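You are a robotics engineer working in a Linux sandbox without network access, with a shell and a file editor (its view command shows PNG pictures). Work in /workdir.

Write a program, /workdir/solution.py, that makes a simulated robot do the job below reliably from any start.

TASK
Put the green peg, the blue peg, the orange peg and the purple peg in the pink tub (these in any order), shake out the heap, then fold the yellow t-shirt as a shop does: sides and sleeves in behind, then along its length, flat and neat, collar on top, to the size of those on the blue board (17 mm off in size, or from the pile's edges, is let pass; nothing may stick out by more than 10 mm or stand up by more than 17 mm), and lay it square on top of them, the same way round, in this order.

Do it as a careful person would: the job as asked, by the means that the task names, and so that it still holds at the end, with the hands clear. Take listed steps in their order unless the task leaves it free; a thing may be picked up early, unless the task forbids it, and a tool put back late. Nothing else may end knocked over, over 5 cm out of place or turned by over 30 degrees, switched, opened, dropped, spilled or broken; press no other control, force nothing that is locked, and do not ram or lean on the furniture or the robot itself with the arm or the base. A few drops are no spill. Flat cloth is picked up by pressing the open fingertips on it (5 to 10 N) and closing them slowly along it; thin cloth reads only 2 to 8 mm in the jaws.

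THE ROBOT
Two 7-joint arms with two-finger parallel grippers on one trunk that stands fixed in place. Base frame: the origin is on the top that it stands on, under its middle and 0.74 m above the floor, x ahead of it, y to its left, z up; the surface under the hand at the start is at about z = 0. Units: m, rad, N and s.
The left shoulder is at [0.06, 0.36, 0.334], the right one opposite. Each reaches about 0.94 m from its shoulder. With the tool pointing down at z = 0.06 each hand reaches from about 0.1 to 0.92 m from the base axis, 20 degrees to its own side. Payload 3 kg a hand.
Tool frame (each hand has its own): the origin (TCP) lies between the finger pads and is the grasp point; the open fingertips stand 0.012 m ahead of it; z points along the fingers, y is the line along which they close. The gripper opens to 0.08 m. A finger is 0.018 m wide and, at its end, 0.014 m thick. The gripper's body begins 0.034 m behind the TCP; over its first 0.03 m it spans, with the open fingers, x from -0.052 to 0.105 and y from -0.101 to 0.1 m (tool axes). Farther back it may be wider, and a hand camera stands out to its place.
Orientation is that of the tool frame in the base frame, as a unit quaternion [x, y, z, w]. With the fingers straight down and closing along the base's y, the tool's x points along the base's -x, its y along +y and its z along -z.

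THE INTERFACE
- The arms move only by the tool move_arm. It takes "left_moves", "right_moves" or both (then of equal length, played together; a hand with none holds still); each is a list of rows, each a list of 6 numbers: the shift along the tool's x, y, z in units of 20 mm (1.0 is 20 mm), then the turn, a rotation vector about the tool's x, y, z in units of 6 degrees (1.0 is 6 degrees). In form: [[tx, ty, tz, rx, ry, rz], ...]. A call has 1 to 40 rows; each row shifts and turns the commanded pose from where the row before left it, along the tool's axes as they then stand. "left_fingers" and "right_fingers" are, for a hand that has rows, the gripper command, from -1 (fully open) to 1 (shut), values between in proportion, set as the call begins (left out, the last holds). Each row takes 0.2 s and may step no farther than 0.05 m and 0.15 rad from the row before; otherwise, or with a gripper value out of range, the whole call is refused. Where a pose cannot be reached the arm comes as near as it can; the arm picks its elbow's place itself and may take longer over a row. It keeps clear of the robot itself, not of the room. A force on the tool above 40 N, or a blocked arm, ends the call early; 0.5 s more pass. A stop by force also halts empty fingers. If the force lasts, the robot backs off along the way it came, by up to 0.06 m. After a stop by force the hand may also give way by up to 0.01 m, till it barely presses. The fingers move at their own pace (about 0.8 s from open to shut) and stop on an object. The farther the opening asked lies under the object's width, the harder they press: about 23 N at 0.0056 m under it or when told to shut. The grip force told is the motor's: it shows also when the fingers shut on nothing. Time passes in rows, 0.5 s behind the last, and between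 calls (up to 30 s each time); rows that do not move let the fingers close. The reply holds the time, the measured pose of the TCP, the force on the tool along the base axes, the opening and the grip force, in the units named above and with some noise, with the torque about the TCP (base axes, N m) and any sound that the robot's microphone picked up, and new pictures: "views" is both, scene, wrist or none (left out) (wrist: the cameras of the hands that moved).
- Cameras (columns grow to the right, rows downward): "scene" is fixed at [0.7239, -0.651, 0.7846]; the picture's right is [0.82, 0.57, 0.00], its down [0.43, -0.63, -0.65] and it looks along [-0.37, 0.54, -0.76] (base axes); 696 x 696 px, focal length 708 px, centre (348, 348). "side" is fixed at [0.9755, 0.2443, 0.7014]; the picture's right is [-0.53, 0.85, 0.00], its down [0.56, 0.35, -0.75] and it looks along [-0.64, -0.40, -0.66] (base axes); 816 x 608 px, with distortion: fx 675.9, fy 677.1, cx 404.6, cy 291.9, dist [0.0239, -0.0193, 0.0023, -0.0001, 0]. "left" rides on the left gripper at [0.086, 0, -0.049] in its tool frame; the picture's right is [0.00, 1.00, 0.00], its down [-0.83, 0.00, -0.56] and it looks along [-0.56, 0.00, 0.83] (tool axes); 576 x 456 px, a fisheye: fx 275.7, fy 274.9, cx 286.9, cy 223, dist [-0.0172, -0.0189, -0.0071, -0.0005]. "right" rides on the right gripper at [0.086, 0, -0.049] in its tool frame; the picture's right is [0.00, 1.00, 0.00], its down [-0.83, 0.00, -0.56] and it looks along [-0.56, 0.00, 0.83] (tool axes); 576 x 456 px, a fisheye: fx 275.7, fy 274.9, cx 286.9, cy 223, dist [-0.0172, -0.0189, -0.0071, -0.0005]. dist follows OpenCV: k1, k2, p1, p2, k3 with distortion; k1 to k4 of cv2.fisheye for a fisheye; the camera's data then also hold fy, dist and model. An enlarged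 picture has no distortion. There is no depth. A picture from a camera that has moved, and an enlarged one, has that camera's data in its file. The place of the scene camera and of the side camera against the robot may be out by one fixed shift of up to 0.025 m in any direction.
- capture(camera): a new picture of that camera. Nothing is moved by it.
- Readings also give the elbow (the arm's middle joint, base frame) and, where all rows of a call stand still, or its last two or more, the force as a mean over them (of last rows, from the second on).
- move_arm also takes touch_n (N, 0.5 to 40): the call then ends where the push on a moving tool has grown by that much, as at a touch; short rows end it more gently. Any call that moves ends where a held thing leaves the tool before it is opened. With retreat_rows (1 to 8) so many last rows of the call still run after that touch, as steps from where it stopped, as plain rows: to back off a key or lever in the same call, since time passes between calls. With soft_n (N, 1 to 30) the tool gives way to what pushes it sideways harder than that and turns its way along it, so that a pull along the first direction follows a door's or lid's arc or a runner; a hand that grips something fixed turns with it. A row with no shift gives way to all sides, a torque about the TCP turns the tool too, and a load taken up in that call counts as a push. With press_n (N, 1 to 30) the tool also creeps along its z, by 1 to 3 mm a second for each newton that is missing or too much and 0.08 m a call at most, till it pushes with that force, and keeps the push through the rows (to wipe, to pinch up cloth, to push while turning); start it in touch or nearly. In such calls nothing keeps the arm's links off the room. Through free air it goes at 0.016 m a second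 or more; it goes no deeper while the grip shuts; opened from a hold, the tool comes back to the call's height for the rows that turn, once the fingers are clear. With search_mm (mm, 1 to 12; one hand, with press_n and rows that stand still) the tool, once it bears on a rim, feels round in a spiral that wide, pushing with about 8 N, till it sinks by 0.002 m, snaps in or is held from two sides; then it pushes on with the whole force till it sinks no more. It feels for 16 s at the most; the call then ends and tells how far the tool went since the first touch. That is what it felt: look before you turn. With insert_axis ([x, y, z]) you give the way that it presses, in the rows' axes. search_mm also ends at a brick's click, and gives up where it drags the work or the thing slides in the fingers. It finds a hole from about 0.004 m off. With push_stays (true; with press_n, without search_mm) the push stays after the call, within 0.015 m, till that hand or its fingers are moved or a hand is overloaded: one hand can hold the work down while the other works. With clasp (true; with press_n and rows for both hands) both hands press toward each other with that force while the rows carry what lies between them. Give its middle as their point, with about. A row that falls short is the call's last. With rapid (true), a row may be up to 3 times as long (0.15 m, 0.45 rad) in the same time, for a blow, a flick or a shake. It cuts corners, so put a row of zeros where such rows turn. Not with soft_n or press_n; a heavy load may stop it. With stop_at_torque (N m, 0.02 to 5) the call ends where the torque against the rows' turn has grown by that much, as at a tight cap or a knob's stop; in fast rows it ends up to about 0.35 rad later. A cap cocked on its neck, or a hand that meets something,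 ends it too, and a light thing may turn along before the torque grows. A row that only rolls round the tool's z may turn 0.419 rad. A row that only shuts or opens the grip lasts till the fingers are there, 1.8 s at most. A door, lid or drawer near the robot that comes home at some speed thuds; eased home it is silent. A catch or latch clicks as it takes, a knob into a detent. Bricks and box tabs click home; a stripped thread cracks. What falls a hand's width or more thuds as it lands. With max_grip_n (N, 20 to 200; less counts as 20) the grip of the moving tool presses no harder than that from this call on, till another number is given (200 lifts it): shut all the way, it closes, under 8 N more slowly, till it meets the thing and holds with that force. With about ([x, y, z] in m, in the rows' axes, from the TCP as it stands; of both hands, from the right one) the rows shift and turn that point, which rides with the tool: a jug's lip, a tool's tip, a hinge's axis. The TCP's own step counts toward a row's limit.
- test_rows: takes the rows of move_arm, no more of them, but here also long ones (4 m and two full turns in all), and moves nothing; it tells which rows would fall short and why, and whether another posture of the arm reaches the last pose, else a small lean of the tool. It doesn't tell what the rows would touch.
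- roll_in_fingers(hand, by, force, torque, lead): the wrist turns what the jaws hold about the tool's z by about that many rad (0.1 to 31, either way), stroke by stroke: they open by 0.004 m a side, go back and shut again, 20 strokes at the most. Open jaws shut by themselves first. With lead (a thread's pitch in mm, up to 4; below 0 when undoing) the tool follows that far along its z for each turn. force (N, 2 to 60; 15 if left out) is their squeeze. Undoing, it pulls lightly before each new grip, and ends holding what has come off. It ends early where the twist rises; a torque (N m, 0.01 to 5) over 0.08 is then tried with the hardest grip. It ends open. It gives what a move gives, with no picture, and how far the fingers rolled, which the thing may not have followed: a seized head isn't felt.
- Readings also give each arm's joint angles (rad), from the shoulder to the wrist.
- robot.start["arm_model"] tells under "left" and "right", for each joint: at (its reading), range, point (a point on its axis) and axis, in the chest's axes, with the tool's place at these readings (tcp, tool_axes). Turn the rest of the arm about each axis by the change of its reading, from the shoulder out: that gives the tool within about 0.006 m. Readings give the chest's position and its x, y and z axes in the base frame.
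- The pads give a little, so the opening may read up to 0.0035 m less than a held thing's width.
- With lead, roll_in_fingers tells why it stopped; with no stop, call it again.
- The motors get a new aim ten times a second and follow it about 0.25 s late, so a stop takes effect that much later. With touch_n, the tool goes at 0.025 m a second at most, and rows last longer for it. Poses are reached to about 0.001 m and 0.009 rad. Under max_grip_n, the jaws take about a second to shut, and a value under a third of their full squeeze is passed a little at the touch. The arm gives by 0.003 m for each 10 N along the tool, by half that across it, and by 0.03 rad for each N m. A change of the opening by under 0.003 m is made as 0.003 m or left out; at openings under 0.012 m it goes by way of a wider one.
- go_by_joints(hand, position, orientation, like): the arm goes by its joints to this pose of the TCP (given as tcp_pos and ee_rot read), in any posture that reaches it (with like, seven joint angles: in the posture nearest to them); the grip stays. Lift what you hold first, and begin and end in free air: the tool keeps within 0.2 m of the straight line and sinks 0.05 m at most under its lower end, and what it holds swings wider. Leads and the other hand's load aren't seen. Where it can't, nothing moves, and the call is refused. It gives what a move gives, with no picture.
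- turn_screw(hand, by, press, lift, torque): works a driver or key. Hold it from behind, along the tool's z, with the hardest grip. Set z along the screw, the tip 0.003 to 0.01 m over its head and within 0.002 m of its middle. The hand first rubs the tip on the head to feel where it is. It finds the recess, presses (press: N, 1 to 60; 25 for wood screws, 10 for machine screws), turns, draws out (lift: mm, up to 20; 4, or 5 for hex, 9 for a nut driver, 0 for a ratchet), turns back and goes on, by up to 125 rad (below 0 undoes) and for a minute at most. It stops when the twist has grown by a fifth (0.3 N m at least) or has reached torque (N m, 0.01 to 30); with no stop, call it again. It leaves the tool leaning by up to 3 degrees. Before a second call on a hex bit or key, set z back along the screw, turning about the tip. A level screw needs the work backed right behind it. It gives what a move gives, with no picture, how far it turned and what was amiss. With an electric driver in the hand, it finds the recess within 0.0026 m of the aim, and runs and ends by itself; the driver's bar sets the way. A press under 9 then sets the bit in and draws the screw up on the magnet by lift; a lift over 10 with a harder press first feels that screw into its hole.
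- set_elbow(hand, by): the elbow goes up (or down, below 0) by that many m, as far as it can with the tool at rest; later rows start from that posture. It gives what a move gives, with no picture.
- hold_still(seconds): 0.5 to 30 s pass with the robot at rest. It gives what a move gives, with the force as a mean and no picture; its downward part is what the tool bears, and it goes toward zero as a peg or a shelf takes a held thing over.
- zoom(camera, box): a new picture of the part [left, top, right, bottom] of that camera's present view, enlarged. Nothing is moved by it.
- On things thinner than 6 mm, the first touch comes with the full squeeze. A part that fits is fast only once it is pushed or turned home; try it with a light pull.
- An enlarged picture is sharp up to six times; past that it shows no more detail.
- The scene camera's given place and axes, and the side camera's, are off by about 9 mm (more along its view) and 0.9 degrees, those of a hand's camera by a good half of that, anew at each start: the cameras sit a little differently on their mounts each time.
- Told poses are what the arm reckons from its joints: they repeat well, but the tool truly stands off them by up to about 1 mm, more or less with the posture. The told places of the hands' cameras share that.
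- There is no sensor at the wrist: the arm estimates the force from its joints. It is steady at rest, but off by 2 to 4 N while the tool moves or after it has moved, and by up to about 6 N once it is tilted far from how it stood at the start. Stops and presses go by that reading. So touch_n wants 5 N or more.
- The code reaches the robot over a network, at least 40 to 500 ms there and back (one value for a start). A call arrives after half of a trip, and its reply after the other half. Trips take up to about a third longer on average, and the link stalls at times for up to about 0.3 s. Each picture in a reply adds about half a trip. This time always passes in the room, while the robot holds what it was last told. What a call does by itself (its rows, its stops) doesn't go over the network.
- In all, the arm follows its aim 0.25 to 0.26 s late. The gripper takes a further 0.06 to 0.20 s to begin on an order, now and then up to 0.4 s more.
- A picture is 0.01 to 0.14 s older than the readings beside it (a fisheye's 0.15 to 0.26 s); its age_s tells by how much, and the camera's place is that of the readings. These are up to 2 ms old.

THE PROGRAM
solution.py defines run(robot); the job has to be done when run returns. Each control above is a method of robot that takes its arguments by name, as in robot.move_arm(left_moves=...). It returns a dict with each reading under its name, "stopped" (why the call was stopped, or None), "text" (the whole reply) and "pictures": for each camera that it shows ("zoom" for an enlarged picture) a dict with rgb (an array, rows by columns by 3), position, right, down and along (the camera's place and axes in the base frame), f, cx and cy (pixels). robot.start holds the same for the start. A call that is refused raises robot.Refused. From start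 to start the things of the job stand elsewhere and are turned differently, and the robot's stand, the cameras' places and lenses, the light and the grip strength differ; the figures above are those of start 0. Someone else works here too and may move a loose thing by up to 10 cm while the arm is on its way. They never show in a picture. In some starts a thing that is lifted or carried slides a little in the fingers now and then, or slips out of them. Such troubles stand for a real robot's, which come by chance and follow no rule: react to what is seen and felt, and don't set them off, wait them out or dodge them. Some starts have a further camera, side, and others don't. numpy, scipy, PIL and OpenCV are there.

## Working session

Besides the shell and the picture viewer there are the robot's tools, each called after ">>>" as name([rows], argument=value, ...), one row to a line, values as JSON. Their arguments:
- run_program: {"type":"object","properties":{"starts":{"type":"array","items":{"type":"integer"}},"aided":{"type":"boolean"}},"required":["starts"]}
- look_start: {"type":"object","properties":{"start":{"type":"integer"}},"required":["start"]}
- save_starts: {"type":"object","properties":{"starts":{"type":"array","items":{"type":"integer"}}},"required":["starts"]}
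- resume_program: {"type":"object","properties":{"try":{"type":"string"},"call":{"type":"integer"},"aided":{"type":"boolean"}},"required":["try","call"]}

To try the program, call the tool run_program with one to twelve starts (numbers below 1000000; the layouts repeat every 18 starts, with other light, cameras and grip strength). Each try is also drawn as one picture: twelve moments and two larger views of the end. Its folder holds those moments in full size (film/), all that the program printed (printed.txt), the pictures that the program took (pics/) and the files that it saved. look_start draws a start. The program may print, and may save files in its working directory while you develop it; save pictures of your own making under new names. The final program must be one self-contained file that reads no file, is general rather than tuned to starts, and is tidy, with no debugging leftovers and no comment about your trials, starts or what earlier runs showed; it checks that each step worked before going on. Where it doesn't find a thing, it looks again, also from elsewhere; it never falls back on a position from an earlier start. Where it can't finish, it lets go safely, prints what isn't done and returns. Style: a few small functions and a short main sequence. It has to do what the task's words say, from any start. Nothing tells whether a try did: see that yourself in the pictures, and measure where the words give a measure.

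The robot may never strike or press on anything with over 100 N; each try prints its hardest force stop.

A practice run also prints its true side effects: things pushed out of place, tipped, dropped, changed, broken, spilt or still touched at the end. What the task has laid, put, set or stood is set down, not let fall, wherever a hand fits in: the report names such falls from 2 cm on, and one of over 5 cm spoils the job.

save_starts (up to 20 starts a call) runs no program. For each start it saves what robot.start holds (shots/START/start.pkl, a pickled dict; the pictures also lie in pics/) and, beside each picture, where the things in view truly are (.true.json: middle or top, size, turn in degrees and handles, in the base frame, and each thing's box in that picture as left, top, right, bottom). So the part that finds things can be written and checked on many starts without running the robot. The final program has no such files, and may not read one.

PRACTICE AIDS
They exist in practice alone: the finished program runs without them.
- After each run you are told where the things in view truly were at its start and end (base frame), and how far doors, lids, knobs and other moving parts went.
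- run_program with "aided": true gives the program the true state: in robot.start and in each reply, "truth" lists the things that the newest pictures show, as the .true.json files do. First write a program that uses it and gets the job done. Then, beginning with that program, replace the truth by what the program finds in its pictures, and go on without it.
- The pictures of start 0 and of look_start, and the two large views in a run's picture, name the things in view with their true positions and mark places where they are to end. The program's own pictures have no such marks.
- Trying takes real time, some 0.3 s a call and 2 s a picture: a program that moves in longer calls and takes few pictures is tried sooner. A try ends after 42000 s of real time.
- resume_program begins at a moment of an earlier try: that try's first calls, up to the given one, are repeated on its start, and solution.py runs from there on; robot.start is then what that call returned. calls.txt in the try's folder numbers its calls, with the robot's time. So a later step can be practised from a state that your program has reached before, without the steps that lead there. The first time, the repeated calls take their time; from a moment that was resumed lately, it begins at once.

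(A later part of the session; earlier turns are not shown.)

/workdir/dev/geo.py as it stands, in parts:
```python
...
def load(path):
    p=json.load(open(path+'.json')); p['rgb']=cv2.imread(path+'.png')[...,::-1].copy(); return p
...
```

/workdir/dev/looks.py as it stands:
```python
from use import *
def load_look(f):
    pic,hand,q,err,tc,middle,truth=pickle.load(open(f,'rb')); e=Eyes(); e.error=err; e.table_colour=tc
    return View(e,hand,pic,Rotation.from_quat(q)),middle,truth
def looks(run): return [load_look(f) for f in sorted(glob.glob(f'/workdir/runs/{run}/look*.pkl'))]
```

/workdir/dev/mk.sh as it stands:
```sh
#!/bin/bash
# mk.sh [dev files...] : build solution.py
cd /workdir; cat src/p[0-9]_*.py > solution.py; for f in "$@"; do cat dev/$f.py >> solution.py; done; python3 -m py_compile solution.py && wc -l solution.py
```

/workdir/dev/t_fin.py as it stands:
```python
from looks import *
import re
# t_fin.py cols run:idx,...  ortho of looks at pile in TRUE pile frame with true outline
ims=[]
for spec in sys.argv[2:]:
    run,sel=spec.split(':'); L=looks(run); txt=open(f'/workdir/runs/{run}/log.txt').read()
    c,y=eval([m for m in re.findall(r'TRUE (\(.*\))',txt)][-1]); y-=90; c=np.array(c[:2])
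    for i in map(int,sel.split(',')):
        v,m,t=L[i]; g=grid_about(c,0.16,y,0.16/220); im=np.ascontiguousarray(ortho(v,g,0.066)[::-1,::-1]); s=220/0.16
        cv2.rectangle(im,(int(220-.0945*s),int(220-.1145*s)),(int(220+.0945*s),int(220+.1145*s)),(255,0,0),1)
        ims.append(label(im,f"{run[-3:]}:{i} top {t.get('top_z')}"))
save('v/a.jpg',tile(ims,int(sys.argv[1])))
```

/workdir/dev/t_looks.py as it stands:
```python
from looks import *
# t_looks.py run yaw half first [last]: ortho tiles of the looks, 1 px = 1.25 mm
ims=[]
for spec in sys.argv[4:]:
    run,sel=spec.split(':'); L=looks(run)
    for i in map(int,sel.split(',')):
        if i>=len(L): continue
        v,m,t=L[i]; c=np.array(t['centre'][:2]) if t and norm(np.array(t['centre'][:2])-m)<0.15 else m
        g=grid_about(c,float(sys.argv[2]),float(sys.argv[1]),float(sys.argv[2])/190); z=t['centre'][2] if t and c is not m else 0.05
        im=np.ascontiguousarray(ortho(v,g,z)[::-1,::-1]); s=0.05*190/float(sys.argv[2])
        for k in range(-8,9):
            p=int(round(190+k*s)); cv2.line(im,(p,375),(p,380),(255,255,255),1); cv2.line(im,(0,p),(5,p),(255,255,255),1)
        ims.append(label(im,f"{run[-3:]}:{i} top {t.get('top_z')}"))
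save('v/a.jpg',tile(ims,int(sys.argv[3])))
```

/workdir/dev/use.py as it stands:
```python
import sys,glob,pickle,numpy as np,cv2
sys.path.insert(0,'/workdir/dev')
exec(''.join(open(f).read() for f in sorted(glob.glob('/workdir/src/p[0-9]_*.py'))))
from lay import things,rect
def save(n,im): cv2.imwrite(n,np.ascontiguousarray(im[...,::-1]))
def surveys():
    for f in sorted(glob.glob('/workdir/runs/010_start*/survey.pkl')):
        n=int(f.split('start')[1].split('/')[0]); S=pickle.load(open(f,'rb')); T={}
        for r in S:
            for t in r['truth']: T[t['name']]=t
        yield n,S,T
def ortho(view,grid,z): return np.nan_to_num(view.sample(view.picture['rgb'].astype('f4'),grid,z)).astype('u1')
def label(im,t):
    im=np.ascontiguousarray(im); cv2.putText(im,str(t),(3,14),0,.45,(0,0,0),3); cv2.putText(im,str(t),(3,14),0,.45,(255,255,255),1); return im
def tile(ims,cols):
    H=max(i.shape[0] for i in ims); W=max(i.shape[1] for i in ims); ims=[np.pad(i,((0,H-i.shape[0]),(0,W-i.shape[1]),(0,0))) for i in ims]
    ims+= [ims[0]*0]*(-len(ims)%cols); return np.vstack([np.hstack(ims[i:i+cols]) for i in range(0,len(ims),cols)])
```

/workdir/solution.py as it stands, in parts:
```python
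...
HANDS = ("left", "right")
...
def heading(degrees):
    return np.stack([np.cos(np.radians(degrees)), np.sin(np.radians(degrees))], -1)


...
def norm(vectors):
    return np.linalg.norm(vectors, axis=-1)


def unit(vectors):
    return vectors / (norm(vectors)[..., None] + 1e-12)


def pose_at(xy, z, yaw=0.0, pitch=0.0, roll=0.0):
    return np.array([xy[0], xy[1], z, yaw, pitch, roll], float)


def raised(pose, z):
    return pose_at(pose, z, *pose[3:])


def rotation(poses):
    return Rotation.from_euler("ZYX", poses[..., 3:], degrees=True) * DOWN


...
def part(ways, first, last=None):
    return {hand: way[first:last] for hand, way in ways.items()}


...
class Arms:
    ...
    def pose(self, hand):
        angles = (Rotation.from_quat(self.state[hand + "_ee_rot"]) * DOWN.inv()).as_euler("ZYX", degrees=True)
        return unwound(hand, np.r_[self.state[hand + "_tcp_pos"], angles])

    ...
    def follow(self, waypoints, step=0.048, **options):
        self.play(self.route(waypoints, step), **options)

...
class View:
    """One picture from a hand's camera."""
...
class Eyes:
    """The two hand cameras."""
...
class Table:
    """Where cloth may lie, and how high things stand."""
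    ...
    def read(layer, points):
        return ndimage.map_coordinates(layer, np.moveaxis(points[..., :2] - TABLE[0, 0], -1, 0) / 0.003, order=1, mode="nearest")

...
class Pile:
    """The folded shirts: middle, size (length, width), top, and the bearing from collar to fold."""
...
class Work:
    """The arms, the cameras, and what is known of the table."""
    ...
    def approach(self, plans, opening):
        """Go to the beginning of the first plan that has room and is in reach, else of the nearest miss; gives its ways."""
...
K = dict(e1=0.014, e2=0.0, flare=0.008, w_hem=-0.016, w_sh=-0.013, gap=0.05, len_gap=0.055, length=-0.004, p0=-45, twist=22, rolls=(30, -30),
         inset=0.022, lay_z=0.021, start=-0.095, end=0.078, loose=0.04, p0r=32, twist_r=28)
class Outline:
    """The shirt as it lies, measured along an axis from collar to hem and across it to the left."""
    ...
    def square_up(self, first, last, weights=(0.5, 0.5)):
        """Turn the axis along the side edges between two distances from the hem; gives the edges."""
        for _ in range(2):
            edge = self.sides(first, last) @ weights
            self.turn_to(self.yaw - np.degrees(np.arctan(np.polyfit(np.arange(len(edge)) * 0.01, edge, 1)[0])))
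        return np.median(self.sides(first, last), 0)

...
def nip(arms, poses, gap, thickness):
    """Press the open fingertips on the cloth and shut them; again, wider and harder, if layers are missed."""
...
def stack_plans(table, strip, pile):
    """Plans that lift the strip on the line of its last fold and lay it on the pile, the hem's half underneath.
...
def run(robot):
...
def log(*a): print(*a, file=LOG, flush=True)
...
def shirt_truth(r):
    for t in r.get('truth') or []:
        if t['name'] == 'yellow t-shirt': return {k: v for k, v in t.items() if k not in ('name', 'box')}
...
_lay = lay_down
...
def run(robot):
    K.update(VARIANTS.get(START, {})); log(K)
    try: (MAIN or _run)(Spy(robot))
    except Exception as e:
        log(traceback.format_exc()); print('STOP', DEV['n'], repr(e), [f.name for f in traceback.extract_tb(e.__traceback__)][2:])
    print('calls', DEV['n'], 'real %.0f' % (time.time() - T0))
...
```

View /workdir/dev/v/a.jpg

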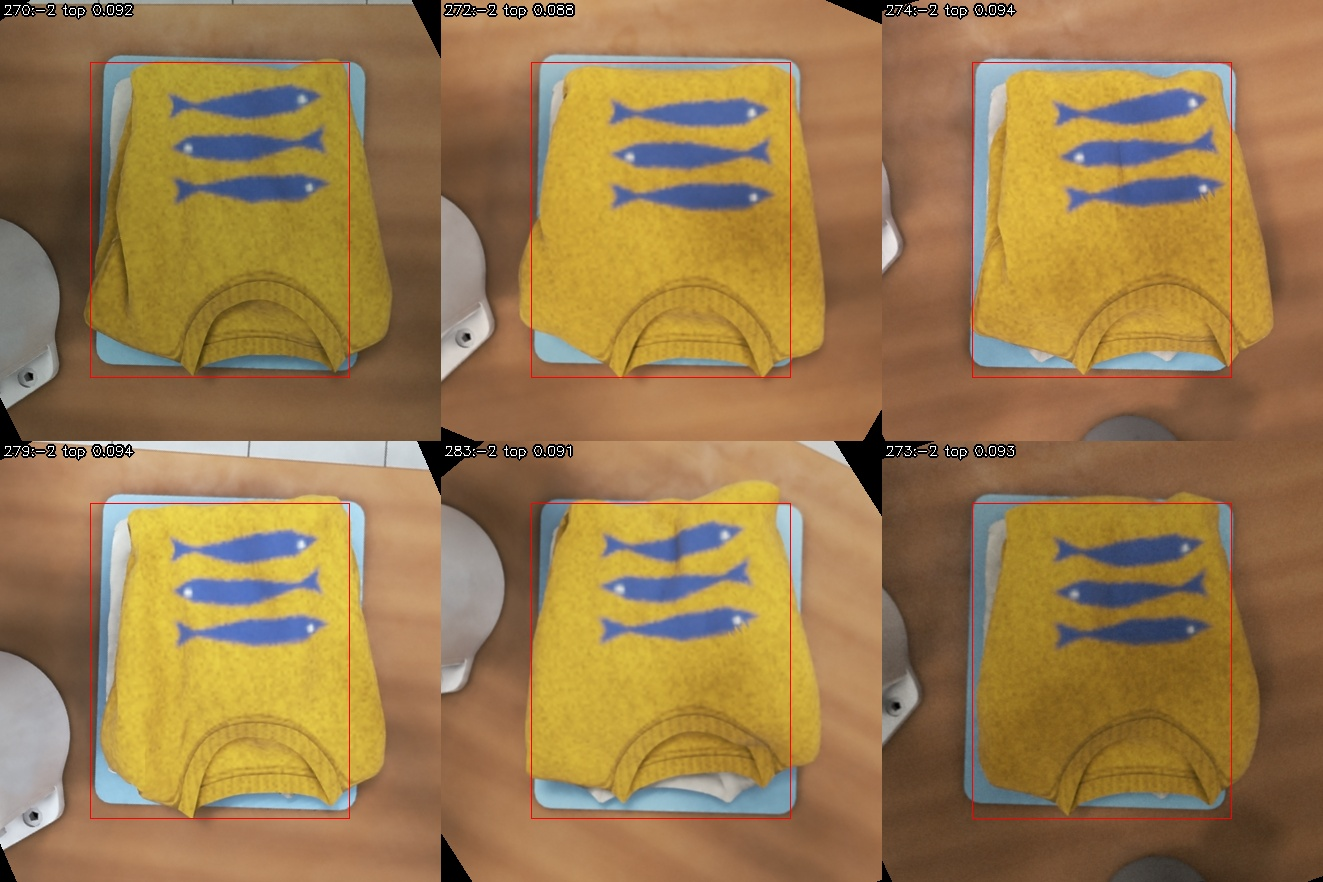

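```bash
cd /workdir/dev; python3 t_looks.py 45 0.26 3 024_start270:6 024_start272:6 024_start274:6 024_start279:6 024_start283:6 024_start273:6; cat sheet.py; cp v/a.jpg v/b.jpg
```

```text
import sys,cv2,numpy as np,glob,os
# usage: sheet.py out cols height files...
out,cols,H=sys.argv[1],int(sys.argv[2]),int(sys.argv[3]); ims=[]
for f in sys.argv[4:]:
    im=cv2.imread(f)
    if im is None: print('missing',f); continue
    im=cv2.resize(im,(int(im.shape[1]*H/im.shape[0]),H),interpolation=cv2.INTER_AREA)
    p=f.split('/'); lab=(p[-3].split('_')[0]+' ' if len(p)>2 and p[-2] in('pics','film') else (p[-2]+' ' if len(p)>1 else ''))+p[-1][:-4]
    cv2.putText(im,lab,(3,14),0,.45,(0,0,0),3); cv2.putText(im,lab,(3,14),0,.45,(255,255,255),1); ims.append(im)
rows=[np.hstack(ims[i:i+cols]) for i in range(0,len(ims),cols)]
W=max(r.shape[1] for r in rows)
cv2.imwrite(out,np.vstack([np.pad(r,((0,0),(0,W-r.shape[1]),(0,0))) for r in rows]),[1,90])
```

View /workdir/dev/v/b.jpg

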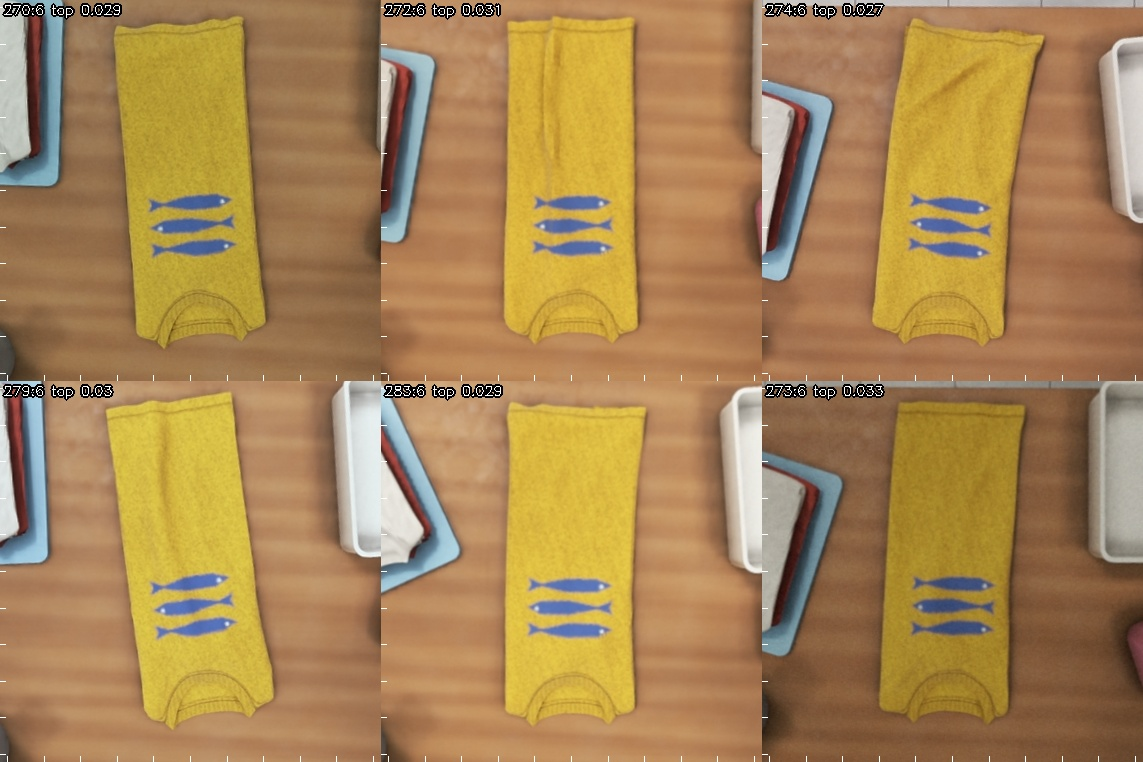

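```bash
cd /workdir && R=runs/024_start270/pics; python3 dev/sheet.py dev/v/a.jpg 4 400 $R/126_scene.png $R/129_scene.png $R/130_scene.png $R/131_scene.png $R/132_scene.png $R/133_scene.png $R/134_scene.png $R/143_scene.png; python3 - <<'E'
import cv2,numpy as np
R='/workdir/runs/024_start270/pics/'
ims=[cv2.resize(cv2.imread(R+f'{n}_scene.png')[40:400,240:600],(480,480),interpolation=cv2.INTER_CUBIC) for n in (129,130,131,132,133,134)]
cv2.imwrite('/workdir/dev/v/b.jpg',np.vstack([np.hstack(ims[:3]),np.hstack(ims[3:])]))
E
```

```text
(no output)
```

View /workdir/dev/v/b.jpg

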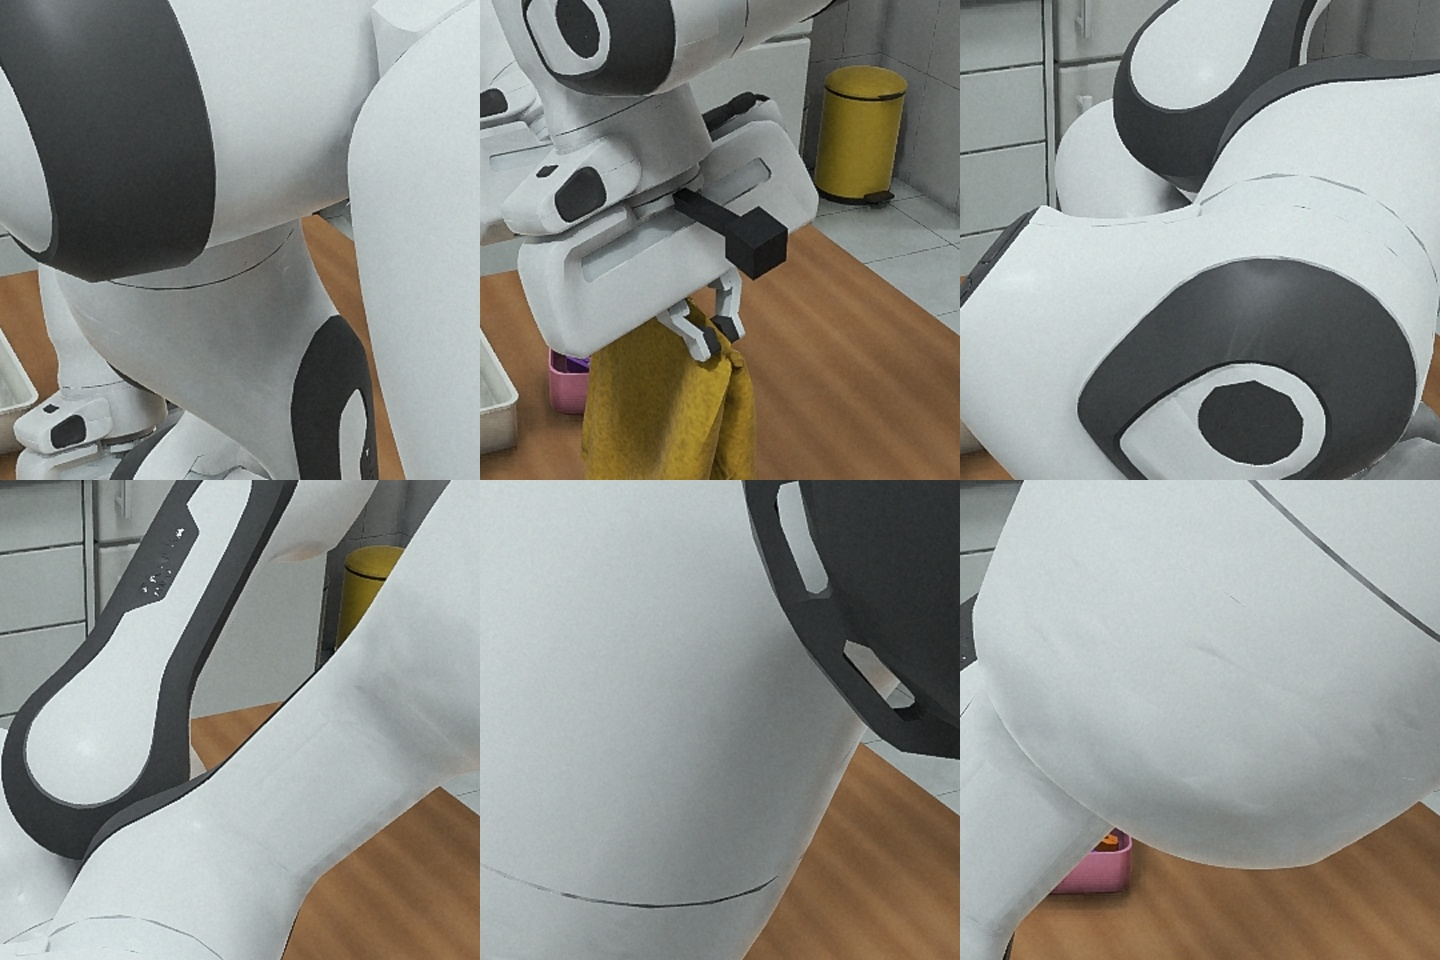

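```bash
cd /workdir && R=runs/024_start270/pics; python3 dev/sheet.py dev/v/a.jpg 5 250 $R/13[0-4]_left.png $R/13[0-4]_right.png $R/13[0-4]_scene.png; for s in 272 274 279 283 273; do ls runs/024_start$s/pics | grep -c side; done
```

```text
2
2
2
2
2
```

View /workdir/dev/v/a.jpg

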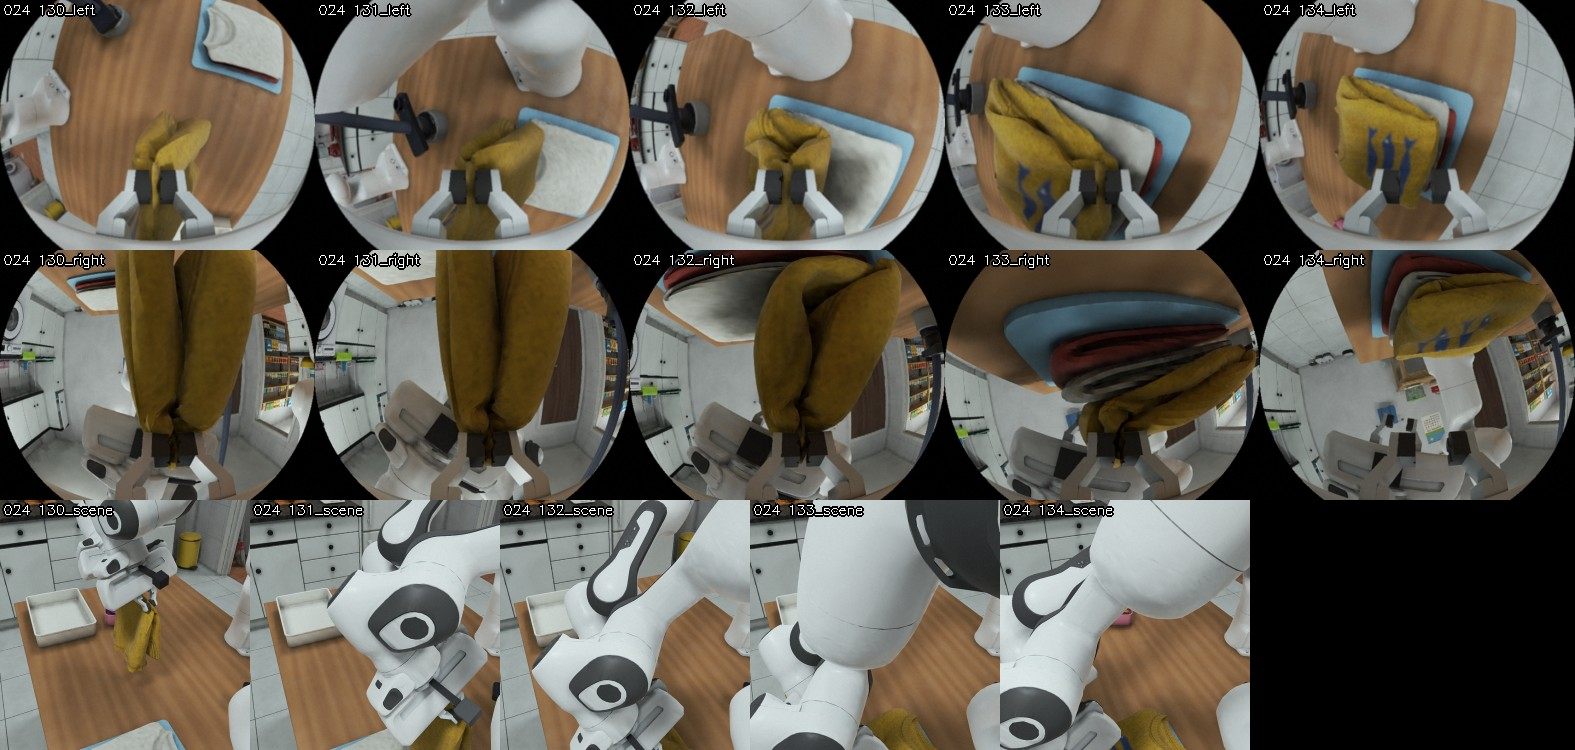

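```bash
cd /workdir && R=runs/024_start270/pics; python3 dev/sheet.py dev/v/a.jpg 3 456 $R/13[2-4]_left.png $R/13[2-4]_right.png; ls runs/024_start270/film
```

```text
00_0s.png
01_38s.png
02_57s.png
03_86s.png
04_110s.png
05_143s.png
06_170s.png
07_221s.png
08_268s.png
09_284s.png
10_290s.png
11_330s.png
```

View /workdir/dev/v/a.jpg

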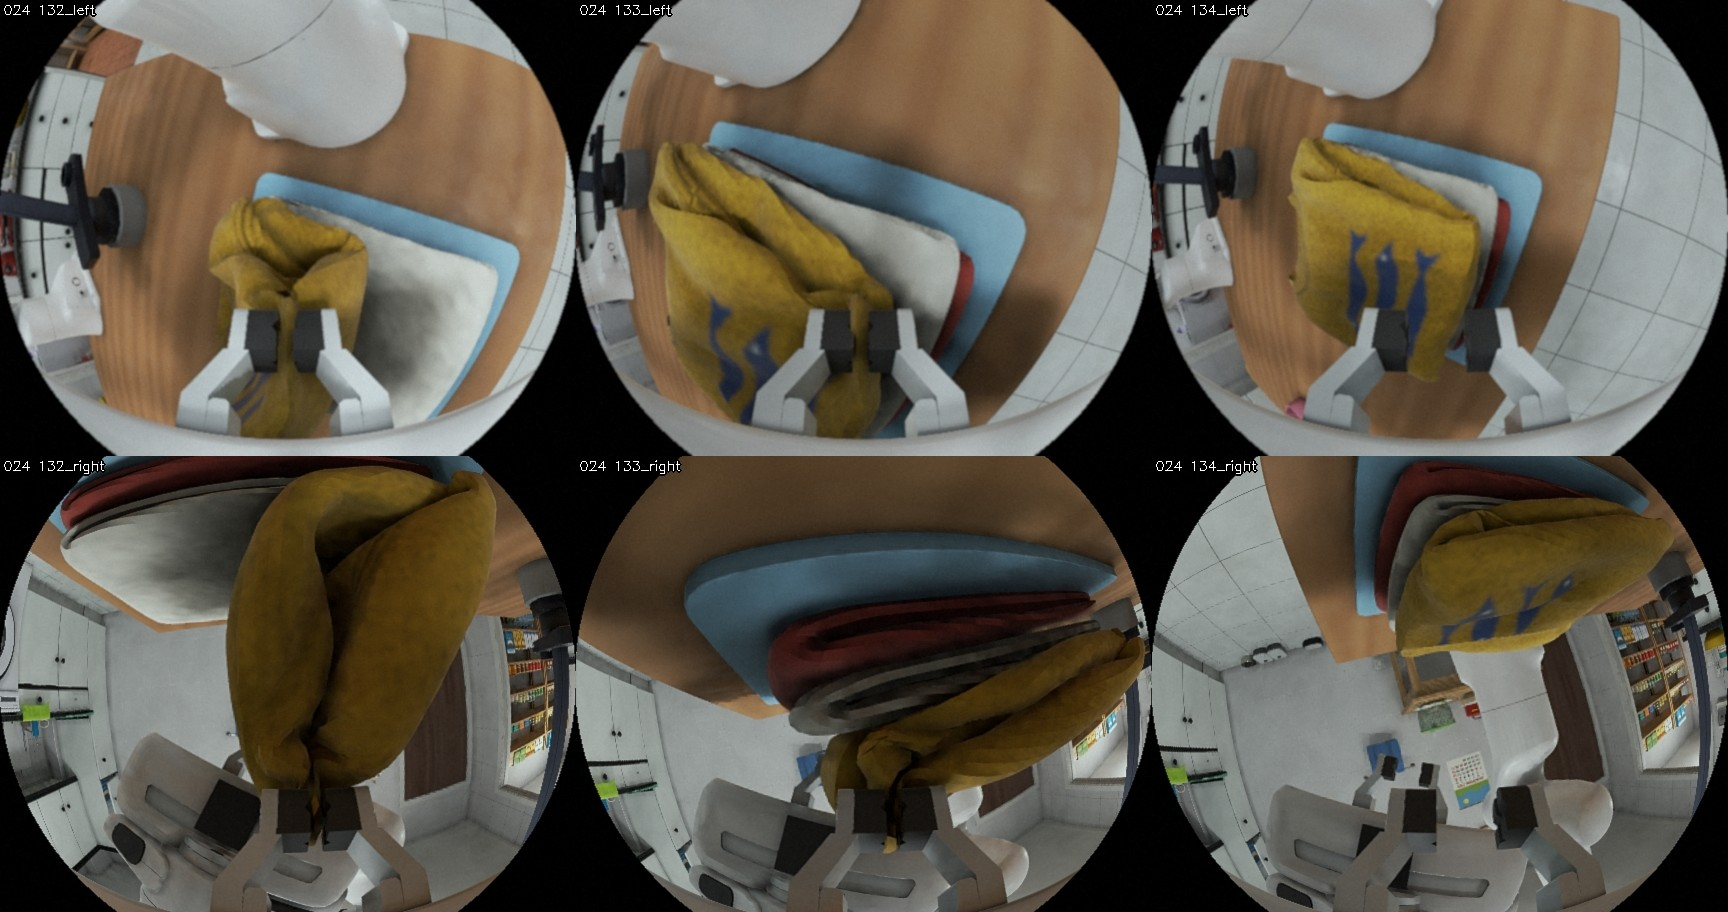

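View /workdir/runs/024_start273/film.png

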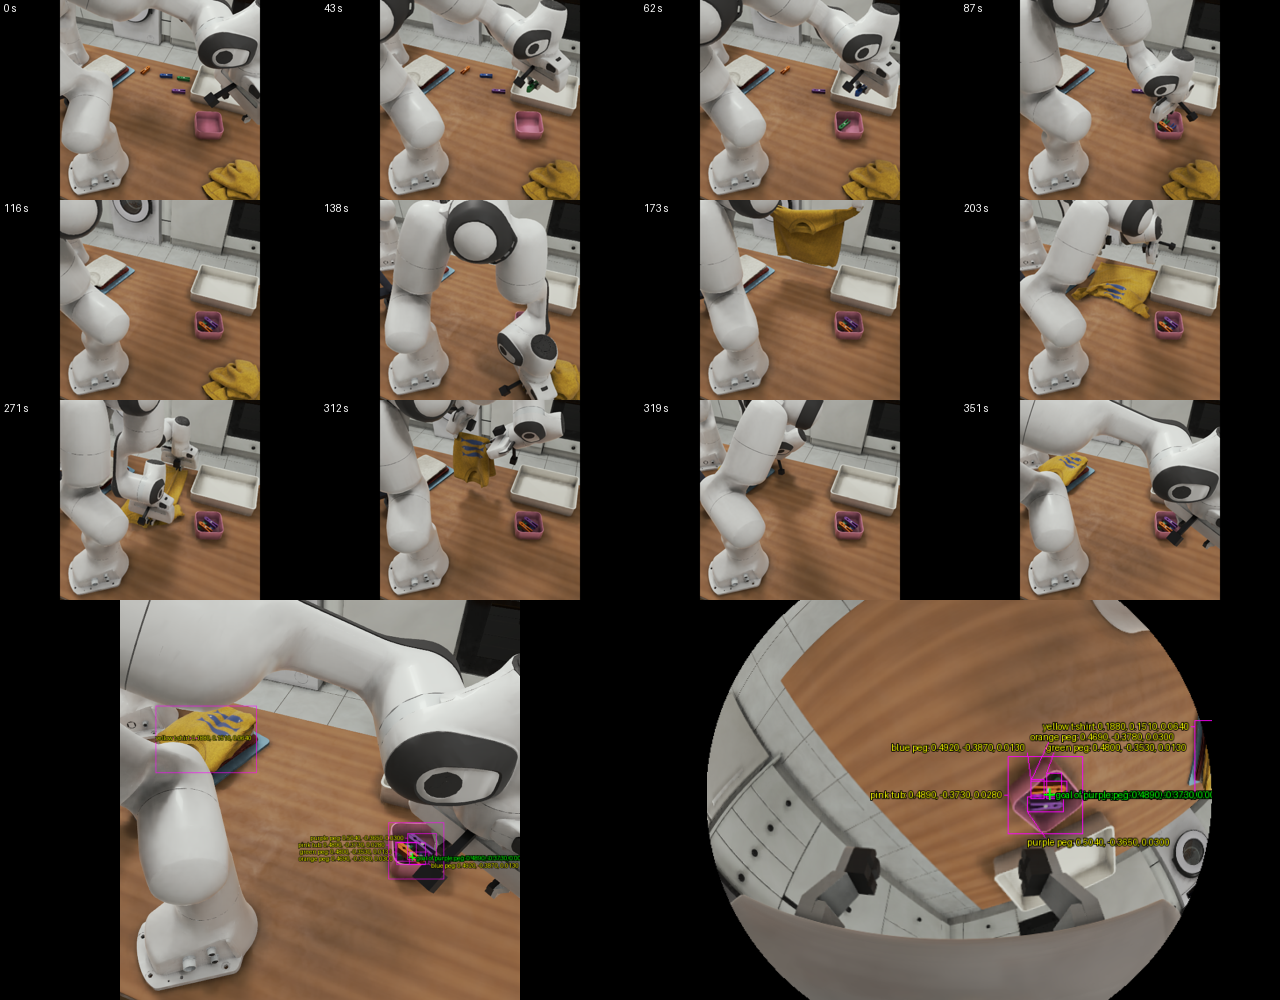

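```bash
cd /workdir
sed -n '88,100p' runs/024_start270/calls.txt | cut -c1-200; grep -n "^9[0-9] \|PLAN" runs/024_start270/log.txt | cut -c1-260 | tail -14; cat dev/geo2.py
```

```text
88 243.3 s move_arm
89 246.8 s move_arm
90 249.9 s move_arm
91 254.5 s move_arm
92 254.8 s zoom
93 257.7 s move_arm
94 257.9 s zoom
95 266.6 s move_arm
96 266.7 s test_rows
97 268.5 s move_arm
98 271.5 s move_arm
99 274.0 s move_arm
100 275.8 s move_arm
150:   PLAN #1 lack 0.000 cost 1 cpu 0.0
156:90 move_arm lay_down/lay_down/follow/play t=249.9 real=2191  | l12 [0.601, 0.0442, 0.1199] [-130, 0, 0] F[-0.4, -0.2, -0.7] g0.0155 0.1 el[0.0, 0.6, 0.5, 1.9, -0.4, 0.8, -1.5] | r12 [0.3482, -0.2546, 0.1207] [49, 4, 0] F[0.1, 0.6, -2.7] g0.0164 0.0 el[0.3,
157:91 move_arm look/go/travel/play t=254.5 real=2205  | l20 [0.301, 0.6594, 0.323] [0, 0, 0] F[0.0, 0.1, -0.7] g0.0155 0.1 el[-0.9, -0.5, 0.0, 2.6, -0.0, 1.0, -0.9] | r20 [0.4706, 0.0082, 0.4215] [42, 22, 0] F[-1.9, -2.2, -0.9] g0.0164 0.2 el[0.5, 0.3, 0.3, 1
159:92 zoom fold_shirt/see_shirt/look_saved/look t=None real=2207 
163:93 move_arm look/go/travel/play t=257.7 real=2218  | l11 [0.3006, 0.6607, 0.3196] [0, 0, 0] F[0.5, -0.6, -0.2] g0.0155 0.0 el[-0.9, -0.5, 0.0, 2.6, -0.0, 1.0, -0.9] | r11 [0.3514, 0.2291, 0.3424] [-18, 22, 0] F[-1.6, -2.4, -3.5] g0.0164 0.0 el[0.7, 0.4, 0.
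165:94 zoom stack/see_pile/look_saved/look t=None real=2220 
169:95 move_arm ready/go/travel/play t=266.6 real=2249  | l30 [0.331, 0.0103, 0.0978] [-40, 43, 0] F[0.0, 1.0, 1.4] g0.0545 0.1 el[0.1, 0.7, 0.8, 2.0, -0.3, 1.4, 0.4] | r30 [0.5321, -0.1649, 0.1606] [140, -30, 0] F[-1.9, -1.4, -2.3] g0.0554 0.1 el[-0.0, 0.3, 0
170:96 test_rows plan_logged/approach/ready/shortfall t=None real=2250 
172:   PLAN #1 lack 0.000 cost 6 cpu 0.0
175:97 move_arm stack/nip/follow/play t=268.5 real=2280  | l6 [0.3296, 0.0094, 0.0188] [-40, 44, 0] F[-1.1, 1.7, 9.0] g0.0545 0.1 el[0.2, 0.9, 0.7, 1.9, -0.4, 1.3, 0.5]
176:98 move_arm stack/nip/shut/play t=271.5 real=2369  | l3 [0.3303, 0.009, 0.0187] [-40, 44, 1] F[1.1, 2.3, 11.9] g0.0053 33.0 el[0.2, 0.9, 0.7, 1.9, -0.4, 1.3, 0.5]
178:99 move_arm fold_shirt/stack/follow/play t=274.0 real=2430  | l9 [0.3265, 0.0107, 0.0204] [-41, -5, 0] F[0.8, 1.5, 1.9] g0.0052 32.4 el[0.3, 0.5, 0.4, 2.5, -1.1, 0.2, 1.0] | r9 [0.4319, -0.0788, 0.0998] [139, -24, 0] F[-0.8, -2.2, -3.1] g0.0554 0.0 el[0.1,
201:   PLAN #1 lack 0.000 cost 0 cpu 0.0
208:   PLAN #1 lack 0.000 cost 0 cpu 0.0
from use import *
def layout(n):
    m,y,s,room,height=pickle.load(open('/workdir/dev/geo.pkl','rb'))[n]; p=Pile.__new__(Pile); p.middle,p.yaw,p.size=m,y,np.array([0.229,0.189]); t=Table.__new__(Table); t.room,t.height=room,height; return p,t
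LAYOUTS=sorted(pickle.load(open('/workdir/dev/geo.pkl','rb')))
```

```bash
cd /workdir/dev && export OMP_NUM_THREADS=1 && for o in "inset=0.022 twist=35" "inset=0.035 twist=35" "inset=0.048 twist=35"; do echo $o; python3 t_d2.py $o 0 4 9 13 | cut -c1-220; done
```

```text
inset=0.022 twist=35
 0 lack 0.000 cost   13 t  2 Lhead  1/46 Lo p0 -43 mid 5 25(-11/-12/60) 25(-11/-11/60) 31(-2/-10/55) 21(0/-22/32) 19(1/-24/29) 20(4/-23/29)  Ro 23 36/0 27/9 20/21
 4 lack 0.000 cost   21 t  2 Lbody  38/56 Lo p0 -43 mid 6 33(0/-9/-7) 42(-8/-2/-17) 38(-7/-7/-41) 8(4/-35/-4) 15(-4/-27/12) 21(4/-24/34)  Ro 23 36/5 52/30 35/27
 9 lack 0.000 cost   29 t  3 Lhead  1/50 Lo p0 -43 mid 6 17(-21/-11/71) 16(-21/-12/71) 30(-5/-10/62) 21(0/-22/41) 20(1/-24/32) 20(4/-24/30)  Ro 23 36/0 27/10 20/20
13 lack 0.001 cost   91 t  5 apart  35/50 Lo p0 -43 mid 15 31(-1/-11/5) 20(-1/-23/2) 2(-2/-40/10) -19(1/-63/46) -1(0/-45/40) 1(5/-43/39)  Ri 39 38/-23 24/-18 23/9
inset=0.035 twist=35
 0 lack 0.000 cost   10 t  2 Lhead  1/44 Lo p0 -43 mid 10 28(-5/-12/44) 27(-6/-12/54) 30(-4/-11/49) 23(0/-20/31) 22(3/-22/27) 23(7/-22/29)  Ro 23 36/0 27/9 21/23
 4 lack 0.000 cost   12 t  1 Lbody  29/45 Lo p0 -43 mid 11 34(-1/-8/-7) 34(-1/-9/-7) 30(1/-13/-17) 16(0/-27/-15) 17(0/-26/4) 25(2/-18/24)  Ro 23 35/5 35/12 36/22
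 9 lack 0.000 cost   21 t  3 Lhead  1/48 Lo p0 -43 mid 11 21(-15/-12/62) 21(-15/-12/63) 31(-2/-10/61) 21(0/-22/36) 23(1/-20/29) 24(4/-19/29)  Ro 23 36/0 28/8 21/19
13 lack 0.000 cost   87 t  6 apart  35/49 Lo p0 -43 mid 18 31(-2/-11/9) 20(0/-22/5) 6(1/-37/7) -6(7/-50/20) -1(0/-45/43) 9(1/-34/36)  Ri 41 36/-45 35/-44 23/5
inset=0.048 twist=35
 0 lack 0.000 cost   13 t  2 apart  1/44 Lo p0 -43 mid 15 32(0/-10/47) 29(-4/-11/53) 30(-3/-11/44) 23(0/-19/27) 26(2/-17/29) 28(5/-15/31)  Ro 23 36/0 27/9 22/22
 4 lack 0.000 cost   20 t  3 apart  1/42 Lo p0 -42 mid 16 32(0/-10/21) 28(-3/-13/18) 23(-8/-17/20) 19(0/-23/23) 24(3/-18/24) 27(6/-16/27)  Ro 23 36/5 34/5 25/19
 9 lack 0.000 cost   21 t  3 apart  1/45 Lo p0 -42 mid 16 25(-9/-12/54) 25(-8/-12/60) 30(-2/-10/55) 23(0/-18/35) 26(2/-17/30) 27(5/-16/30)  Ro 23 35/2 32/11 23/20
13 lack 0.001 cost   92 t  5 apart  34/47 Lo p0 -42 mid 22 26(-4/-15/19) 13(-7/-27/24) 6(-12/-33/26) -6(0/-48/44) 5(0/-36/42) 12(9/-32/39)  Ri 42 33/-24 34/-10 29/16
```

```bash
cd /workdir && cat > dev/r0.py <<'E'
# resume helpers
def load_look(f):
    pic, hand, q, err, tc, middle, truth = pickle.load(open(f, 'rb')); e = Eyes(); e.error = err; e.table_colour = tc
    return View(e, hand, pic, Rotation.from_quat(q)), middle, truth
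def restore(robot, run, i_shirt, i_pile):
    m, y, s, room, height = pickle.load(open('/workdir/dev/geo.pkl', 'rb'))[int(run.split('start')[1]) % 18]
    p = Pile.__new__(Pile); p.middle, p.yaw, p.size = m, y, np.array([0.229, 0.189]); t = Table.__new__(Table); t.room, t.height = room, height
    work = Work(robot); v, mid, _ = load_look(f'/workdir/runs/{run}/look{i_shirt:03d}.pkl'); work.eyes = v.eyes; work.arms.table = t
    work.pile = Pile([load_look(f'/workdir/runs/{run}/look{i_pile:03d}.pkl')[0]], p)
    s = Outline(v, mid, 45); s.square_up(0.03, 0.2)
    DEV['pile'] = eval(re.findall(r'TRUE (\(.*\))', open(f'/workdir/runs/{run}/log.txt').read())[-1]); log('NEXT stack'); Pile([load_look(f'/workdir/runs/{run}/look{i_pile:03d}.pkl')[0]], p)
    return work, s
def report(work, name):
    t = shirt_truth(work.arms.state); L, R = (work.arms.pose(h) for h in HANDS)
    if not t: return print(name, 'not seen')
    v = unit((L - R)[:2]); c = (L + R)[:2] / 2; f = lambda p: int(1000 * (np.array(p[:2]) - c) @ v); n = f(t['neck']); o = [f(p) for p in t['own_corners']]
    print(name, 'leans', L[4].round(), R[4].round(), 'neck', n, 'cuffs-neck', o[2] - n, o[3] - n, 'hem', o[0], o[1], 'ext', min(map(f, t['corners'])), max(map(f, t['corners'])), 'z', [p[2] for p in t['own_corners']], t['neck'][2])
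def final(work):
    pile = work.pile; c, y = DEV['pile']; y -= 90; ax = heading(np.array([y, y + 90])); c = np.array(c[:2])
    s = Outline(work.look(pile.middle, 0.2, 0.42), pile.middle, y, pile.top + 0.016); u, v = s.along - c @ ax[0], s.across - c @ ax[1]
    print('FINAL top', DEV['truth']['top_z'], 'u %d %d' % (1000 * u.min(), 1000 * u.max()), 'v', ' '.join('%d/%d' % (1000 * v[abs(u - a) < .004].max(), 1000 * v[abs(u - a) < .004].min()) for a in (-.075, -.04, 0, .04, .08)),
          'neck', (1000 * ax @ (np.array(DEV['truth']['neck'][:2]) - c)).round())
E
cat > dev/r1.py <<'E'
def MAIN(robot):
    K.update(inset=0.035, twist=35)
    work, strip = restore(robot, '024_start270', 92, 94); arms, gap = work.arms, K["len_gap"]
    ways = work.approach(stack_plans(work.table, strip, work.pile), gap)
    nip(arms, {"left": ways["left"][1].copy()}, gap, 0.004)
    arms.follow(part(ways, 2, 4))
    nip(arms, {"right": ways["right"][4].copy()}, gap, 0.004)
    L, R = ways['left'], ways['right']; sl = np.sign(L[1][4]); sr = np.sign(R[4][4])
    def hang(l, r):
        W = {'left': pose_at(L[1], 0.3, L[1][3], sl * l), 'right': pose_at(R[4], 0.3, R[4][3], sr * r)}
        for h, w in W.items(): w[:3] += (rotation(ways[h][1 if h == 'left' else 4]).apply([0, 0, 0.012]) - rotation(w).apply([0, 0, 0.012]))
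        return W
    W = hang(-2, 60); DEV['snap'] = 1
    arms.follow({h: [ways[h][5], raised(W[h], 0.18), W[h], W[h], W[h]] for h in HANDS}, step=0.04); report(work, 'hang')
    for l, r in ((10, 60), (22, 60), (10, 60), (10, 50), (10, 70)):
        W = hang(l, r); DEV['snap'] = 1; arms.follow({h: [W[h]] * 3 for h in HANDS}); report(work, 'hang')
    DEV['snap'] = 1; arms.follow(part(ways, 7, 10), step=0.04); report(work, 'over')
    _lay(arms, part(ways, 10), 0.02)
    final(work)
E
dev/mk.sh log r0 r1 && cd dev && cat > t_res.py <<'E'
# offline smoke test of a resume build
import sys,os,pickle,numpy as np
from scipy.spatial.transform import Rotation
os.makedirs('/tmp/x_start270',exist_ok=True); os.chdir('/tmp/x_start270'); G={'__file__':'solution.py'}
exec(open('/workdir/solution.py').read(),G)
class Robot:
    class Refused(Exception): pass
    def __init__(s):
        s.start=s.r=dict(pickle.load(open('/workdir/shots/0/start.pkl','rb'))); s.r['truth']=[dict(name='yellow t-shirt',**pickle.load(open('/workdir/runs/024_start270/look108.pkl','rb'))[-1])]
    def move_arm(s,**k):
        r=s.r=dict(s.r); r['text']=''; r['stopped']=None
        for h in ('left','right'):
            p,R=np.array(r[h+'_tcp_pos']),Rotation.from_quat(r[h+'_ee_rot'])
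            for row in k.get(h+'_moves',[]):
                t,w=np.array(row[:3])*0.02,np.radians(np.array(row[3:])*6); assert np.linalg.norm(t)<=.05*(3 if k.get('rapid') else 1) and np.linalg.norm(w)<=.15*(3 if k.get('rapid') else 1)
                p=p+R.apply(t); R=R*Rotation.from_rotvec(w)
            r[h+'_tcp_pos']=p; r[h+'_ee_rot']=R.as_quat(); r[h+'_elbow']=[0,0,1]
            if h+'_fingers' in k: r[h+'_finger_gap']=max(0.005,0.04*(1-k[h+'_fingers'])); r[h+'_grip_force']=30*(k[h+'_fingers']==1)
        return r
    def test_rows(s,**k): return {'text':''}
def look(s,*a):
    G['DEV']['truth']=s.robot.start['truth'][0]; return G['load_look']('/workdir/runs/024_start270/look108.pkl')[0]
G['Work'].look=look
G['run'](Robot())
E
OMP_NUM_THREADS=1 python3 t_res.py
```

```text
1344 solution.py
hang leans -2.0 -60.0 neck 263 cuffs-neck 14 38 hem 222 366 ext 174 383 z [0.063, 0.061, 0.071, 0.07] 0.051
hang leans 10.0 -60.0 neck 264 cuffs-neck 14 39 hem 223 367 ext 176 384 z [0.063, 0.061, 0.071, 0.07] 0.051
hang leans 22.0 -60.0 neck 265 cuffs-neck 14 39 hem 224 368 ext 177 385 z [0.063, 0.061, 0.071, 0.07] 0.051
hang leans 10.0 -60.0 neck 264 cuffs-neck 14 39 hem 223 367 ext 176 384 z [0.063, 0.061, 0.071, 0.07] 0.051
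hang leans 10.0 -50.0 neck 264 cuffs-neck 13 38 hem 222 366 ext 175 383 z [0.063, 0.061, 0.071, 0.07] 0.051
hang leans 10.0 -70.0 neck 265 cuffs-neck 13 38 hem 223 367 ext 176 384 z [0.063, 0.061, 0.071, 0.07] 0.051
over leans 12.0 -60.0 neck -12 cuffs-neck 26 52 hem -50 92 ext -97 111 z [0.063, 0.061, 0.071, 0.07] 0.051
FINAL top 0.092 u -110 115 v 96/-121 90/-121 82/-113 74/-105 64/-93 neck [-103.  -30.]
calls 16 real 5
```

>>> resume_program(try="024_start270", call=94, aided=true)

```text
start 270: the program ran to its end; ended at 309 s after 18 calls; force stops 0; side effects: none; picture: runs/025_start270/film.png
truly, at the start (base frame, m): green peg middle [0.622, 0.008, 0.009], turned 157.0 degrees; tub top [0.553, -0.319, 0.004], turned 114.0 degrees; blue peg middle [0.556, 0.096, 0.009], turned 135.0 degrees; orange peg middle [0.479, 0.177, 0.009], turned 149.0 degrees; purple peg middle [0.545, -0.037, 0.009], turned -84.0 degrees; yellow t-shirt middle [0.464, -0.528, 0.032], its own corners (two of the hem, then the upper outer ends) [[0.522, -0.473, 0.001], [0.471, -0.526, 0.001], [0.362, -0.484, 0.001], [0.555, -0.551, 0.001]], the middle of its top edge [0.385, -0.565, 0.005], 21% lying open; pink tub middle [0.553, -0.319, 0.028], turned 114.0 degrees; folded white t-shirt middle [0.262, 0.258, 0.039], turned 135.0 degrees; folded red t-shirt middle [0.264, 0.258, 0.018], turned 132.0 degrees
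truly, at the end (base frame, m): green peg middle [0.536, -0.308, 0.013], turned 70.0 degrees; tub top [0.553, -0.319, 0.004], turned 114.0 degrees; blue peg middle [0.566, -0.329, 0.013], turned 68.0 degrees; orange peg middle [0.543, -0.339, 0.03], turned 159.0 degrees; purple peg middle [0.56, -0.306, 0.03], turned -21.0 degrees; yellow t-shirt middle [0.279, 0.253, 0.065], its own corners (two of the hem, then the upper outer ends) [[0.245, 0.161, 0.057], [0.164, 0.227, 0.06], [0.253, 0.217, 0.062], [0.252, 0.256, 0.076]], the middle of its top edge [0.203, 0.175, 0.051], 27% lying open; folded white t-shirt middle [0.262, 0.258, 0.039], turned 135.0 degrees; folded red t-shirt middle [0.264, 0.258, 0.018], turned 132.0 degrees; laundry board middle [0.266, 0.258, 0.004], turned 133.0 degrees
hang leans -2.0 -60.0 neck -9 cuffs-neck -6 32 hem -25 43 ext -63 68 z [0.102, 0.101, 0.171, 0.199] 0.105
hang leans 10.0 -60.0 neck -10 cuffs-neck -3 34 hem -28 52 ext -67 82 z [0.104, 0.101, 0.167, 0.2] 0.108
hang leans 22.0 -60.0 neck -4 cuffs-neck 9 32 hem -29 80 ext -65 98 z [0.103, 0.1, 0.157, 0.2] 0.108
hang leans 10.0 -60.0 neck -11 cuffs-neck 4 28 hem -26 58 ext -69 83 z [0.104, 0.1, 0.163, 0.202] 0.107
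hang leans 10.0 -50.0 neck -4 cuffs-neck 0 25 hem -35 62 ext -75 87 z [0.1, 0.1, 0.163, 0.2] 0.104
hang leans 10.0 -70.0 neck -13 cuffs-neck 4 30 hem -35 56 ext -61 79 z [0.106, 0.101, 0.166, 0.203] 0.11
over leans 11.0 -60.0 neck 0 cuffs-neck 4 26 hem -38 63 ext -77 93 z [0.109, 0.109, 0.17, 0.21] 0.118
FINAL top 0.092 u -112 117 v 82/-111 82/-113 76/-109 70/-103 62/-95 neck [-100.  -17.]
calls 18 real 2455
```

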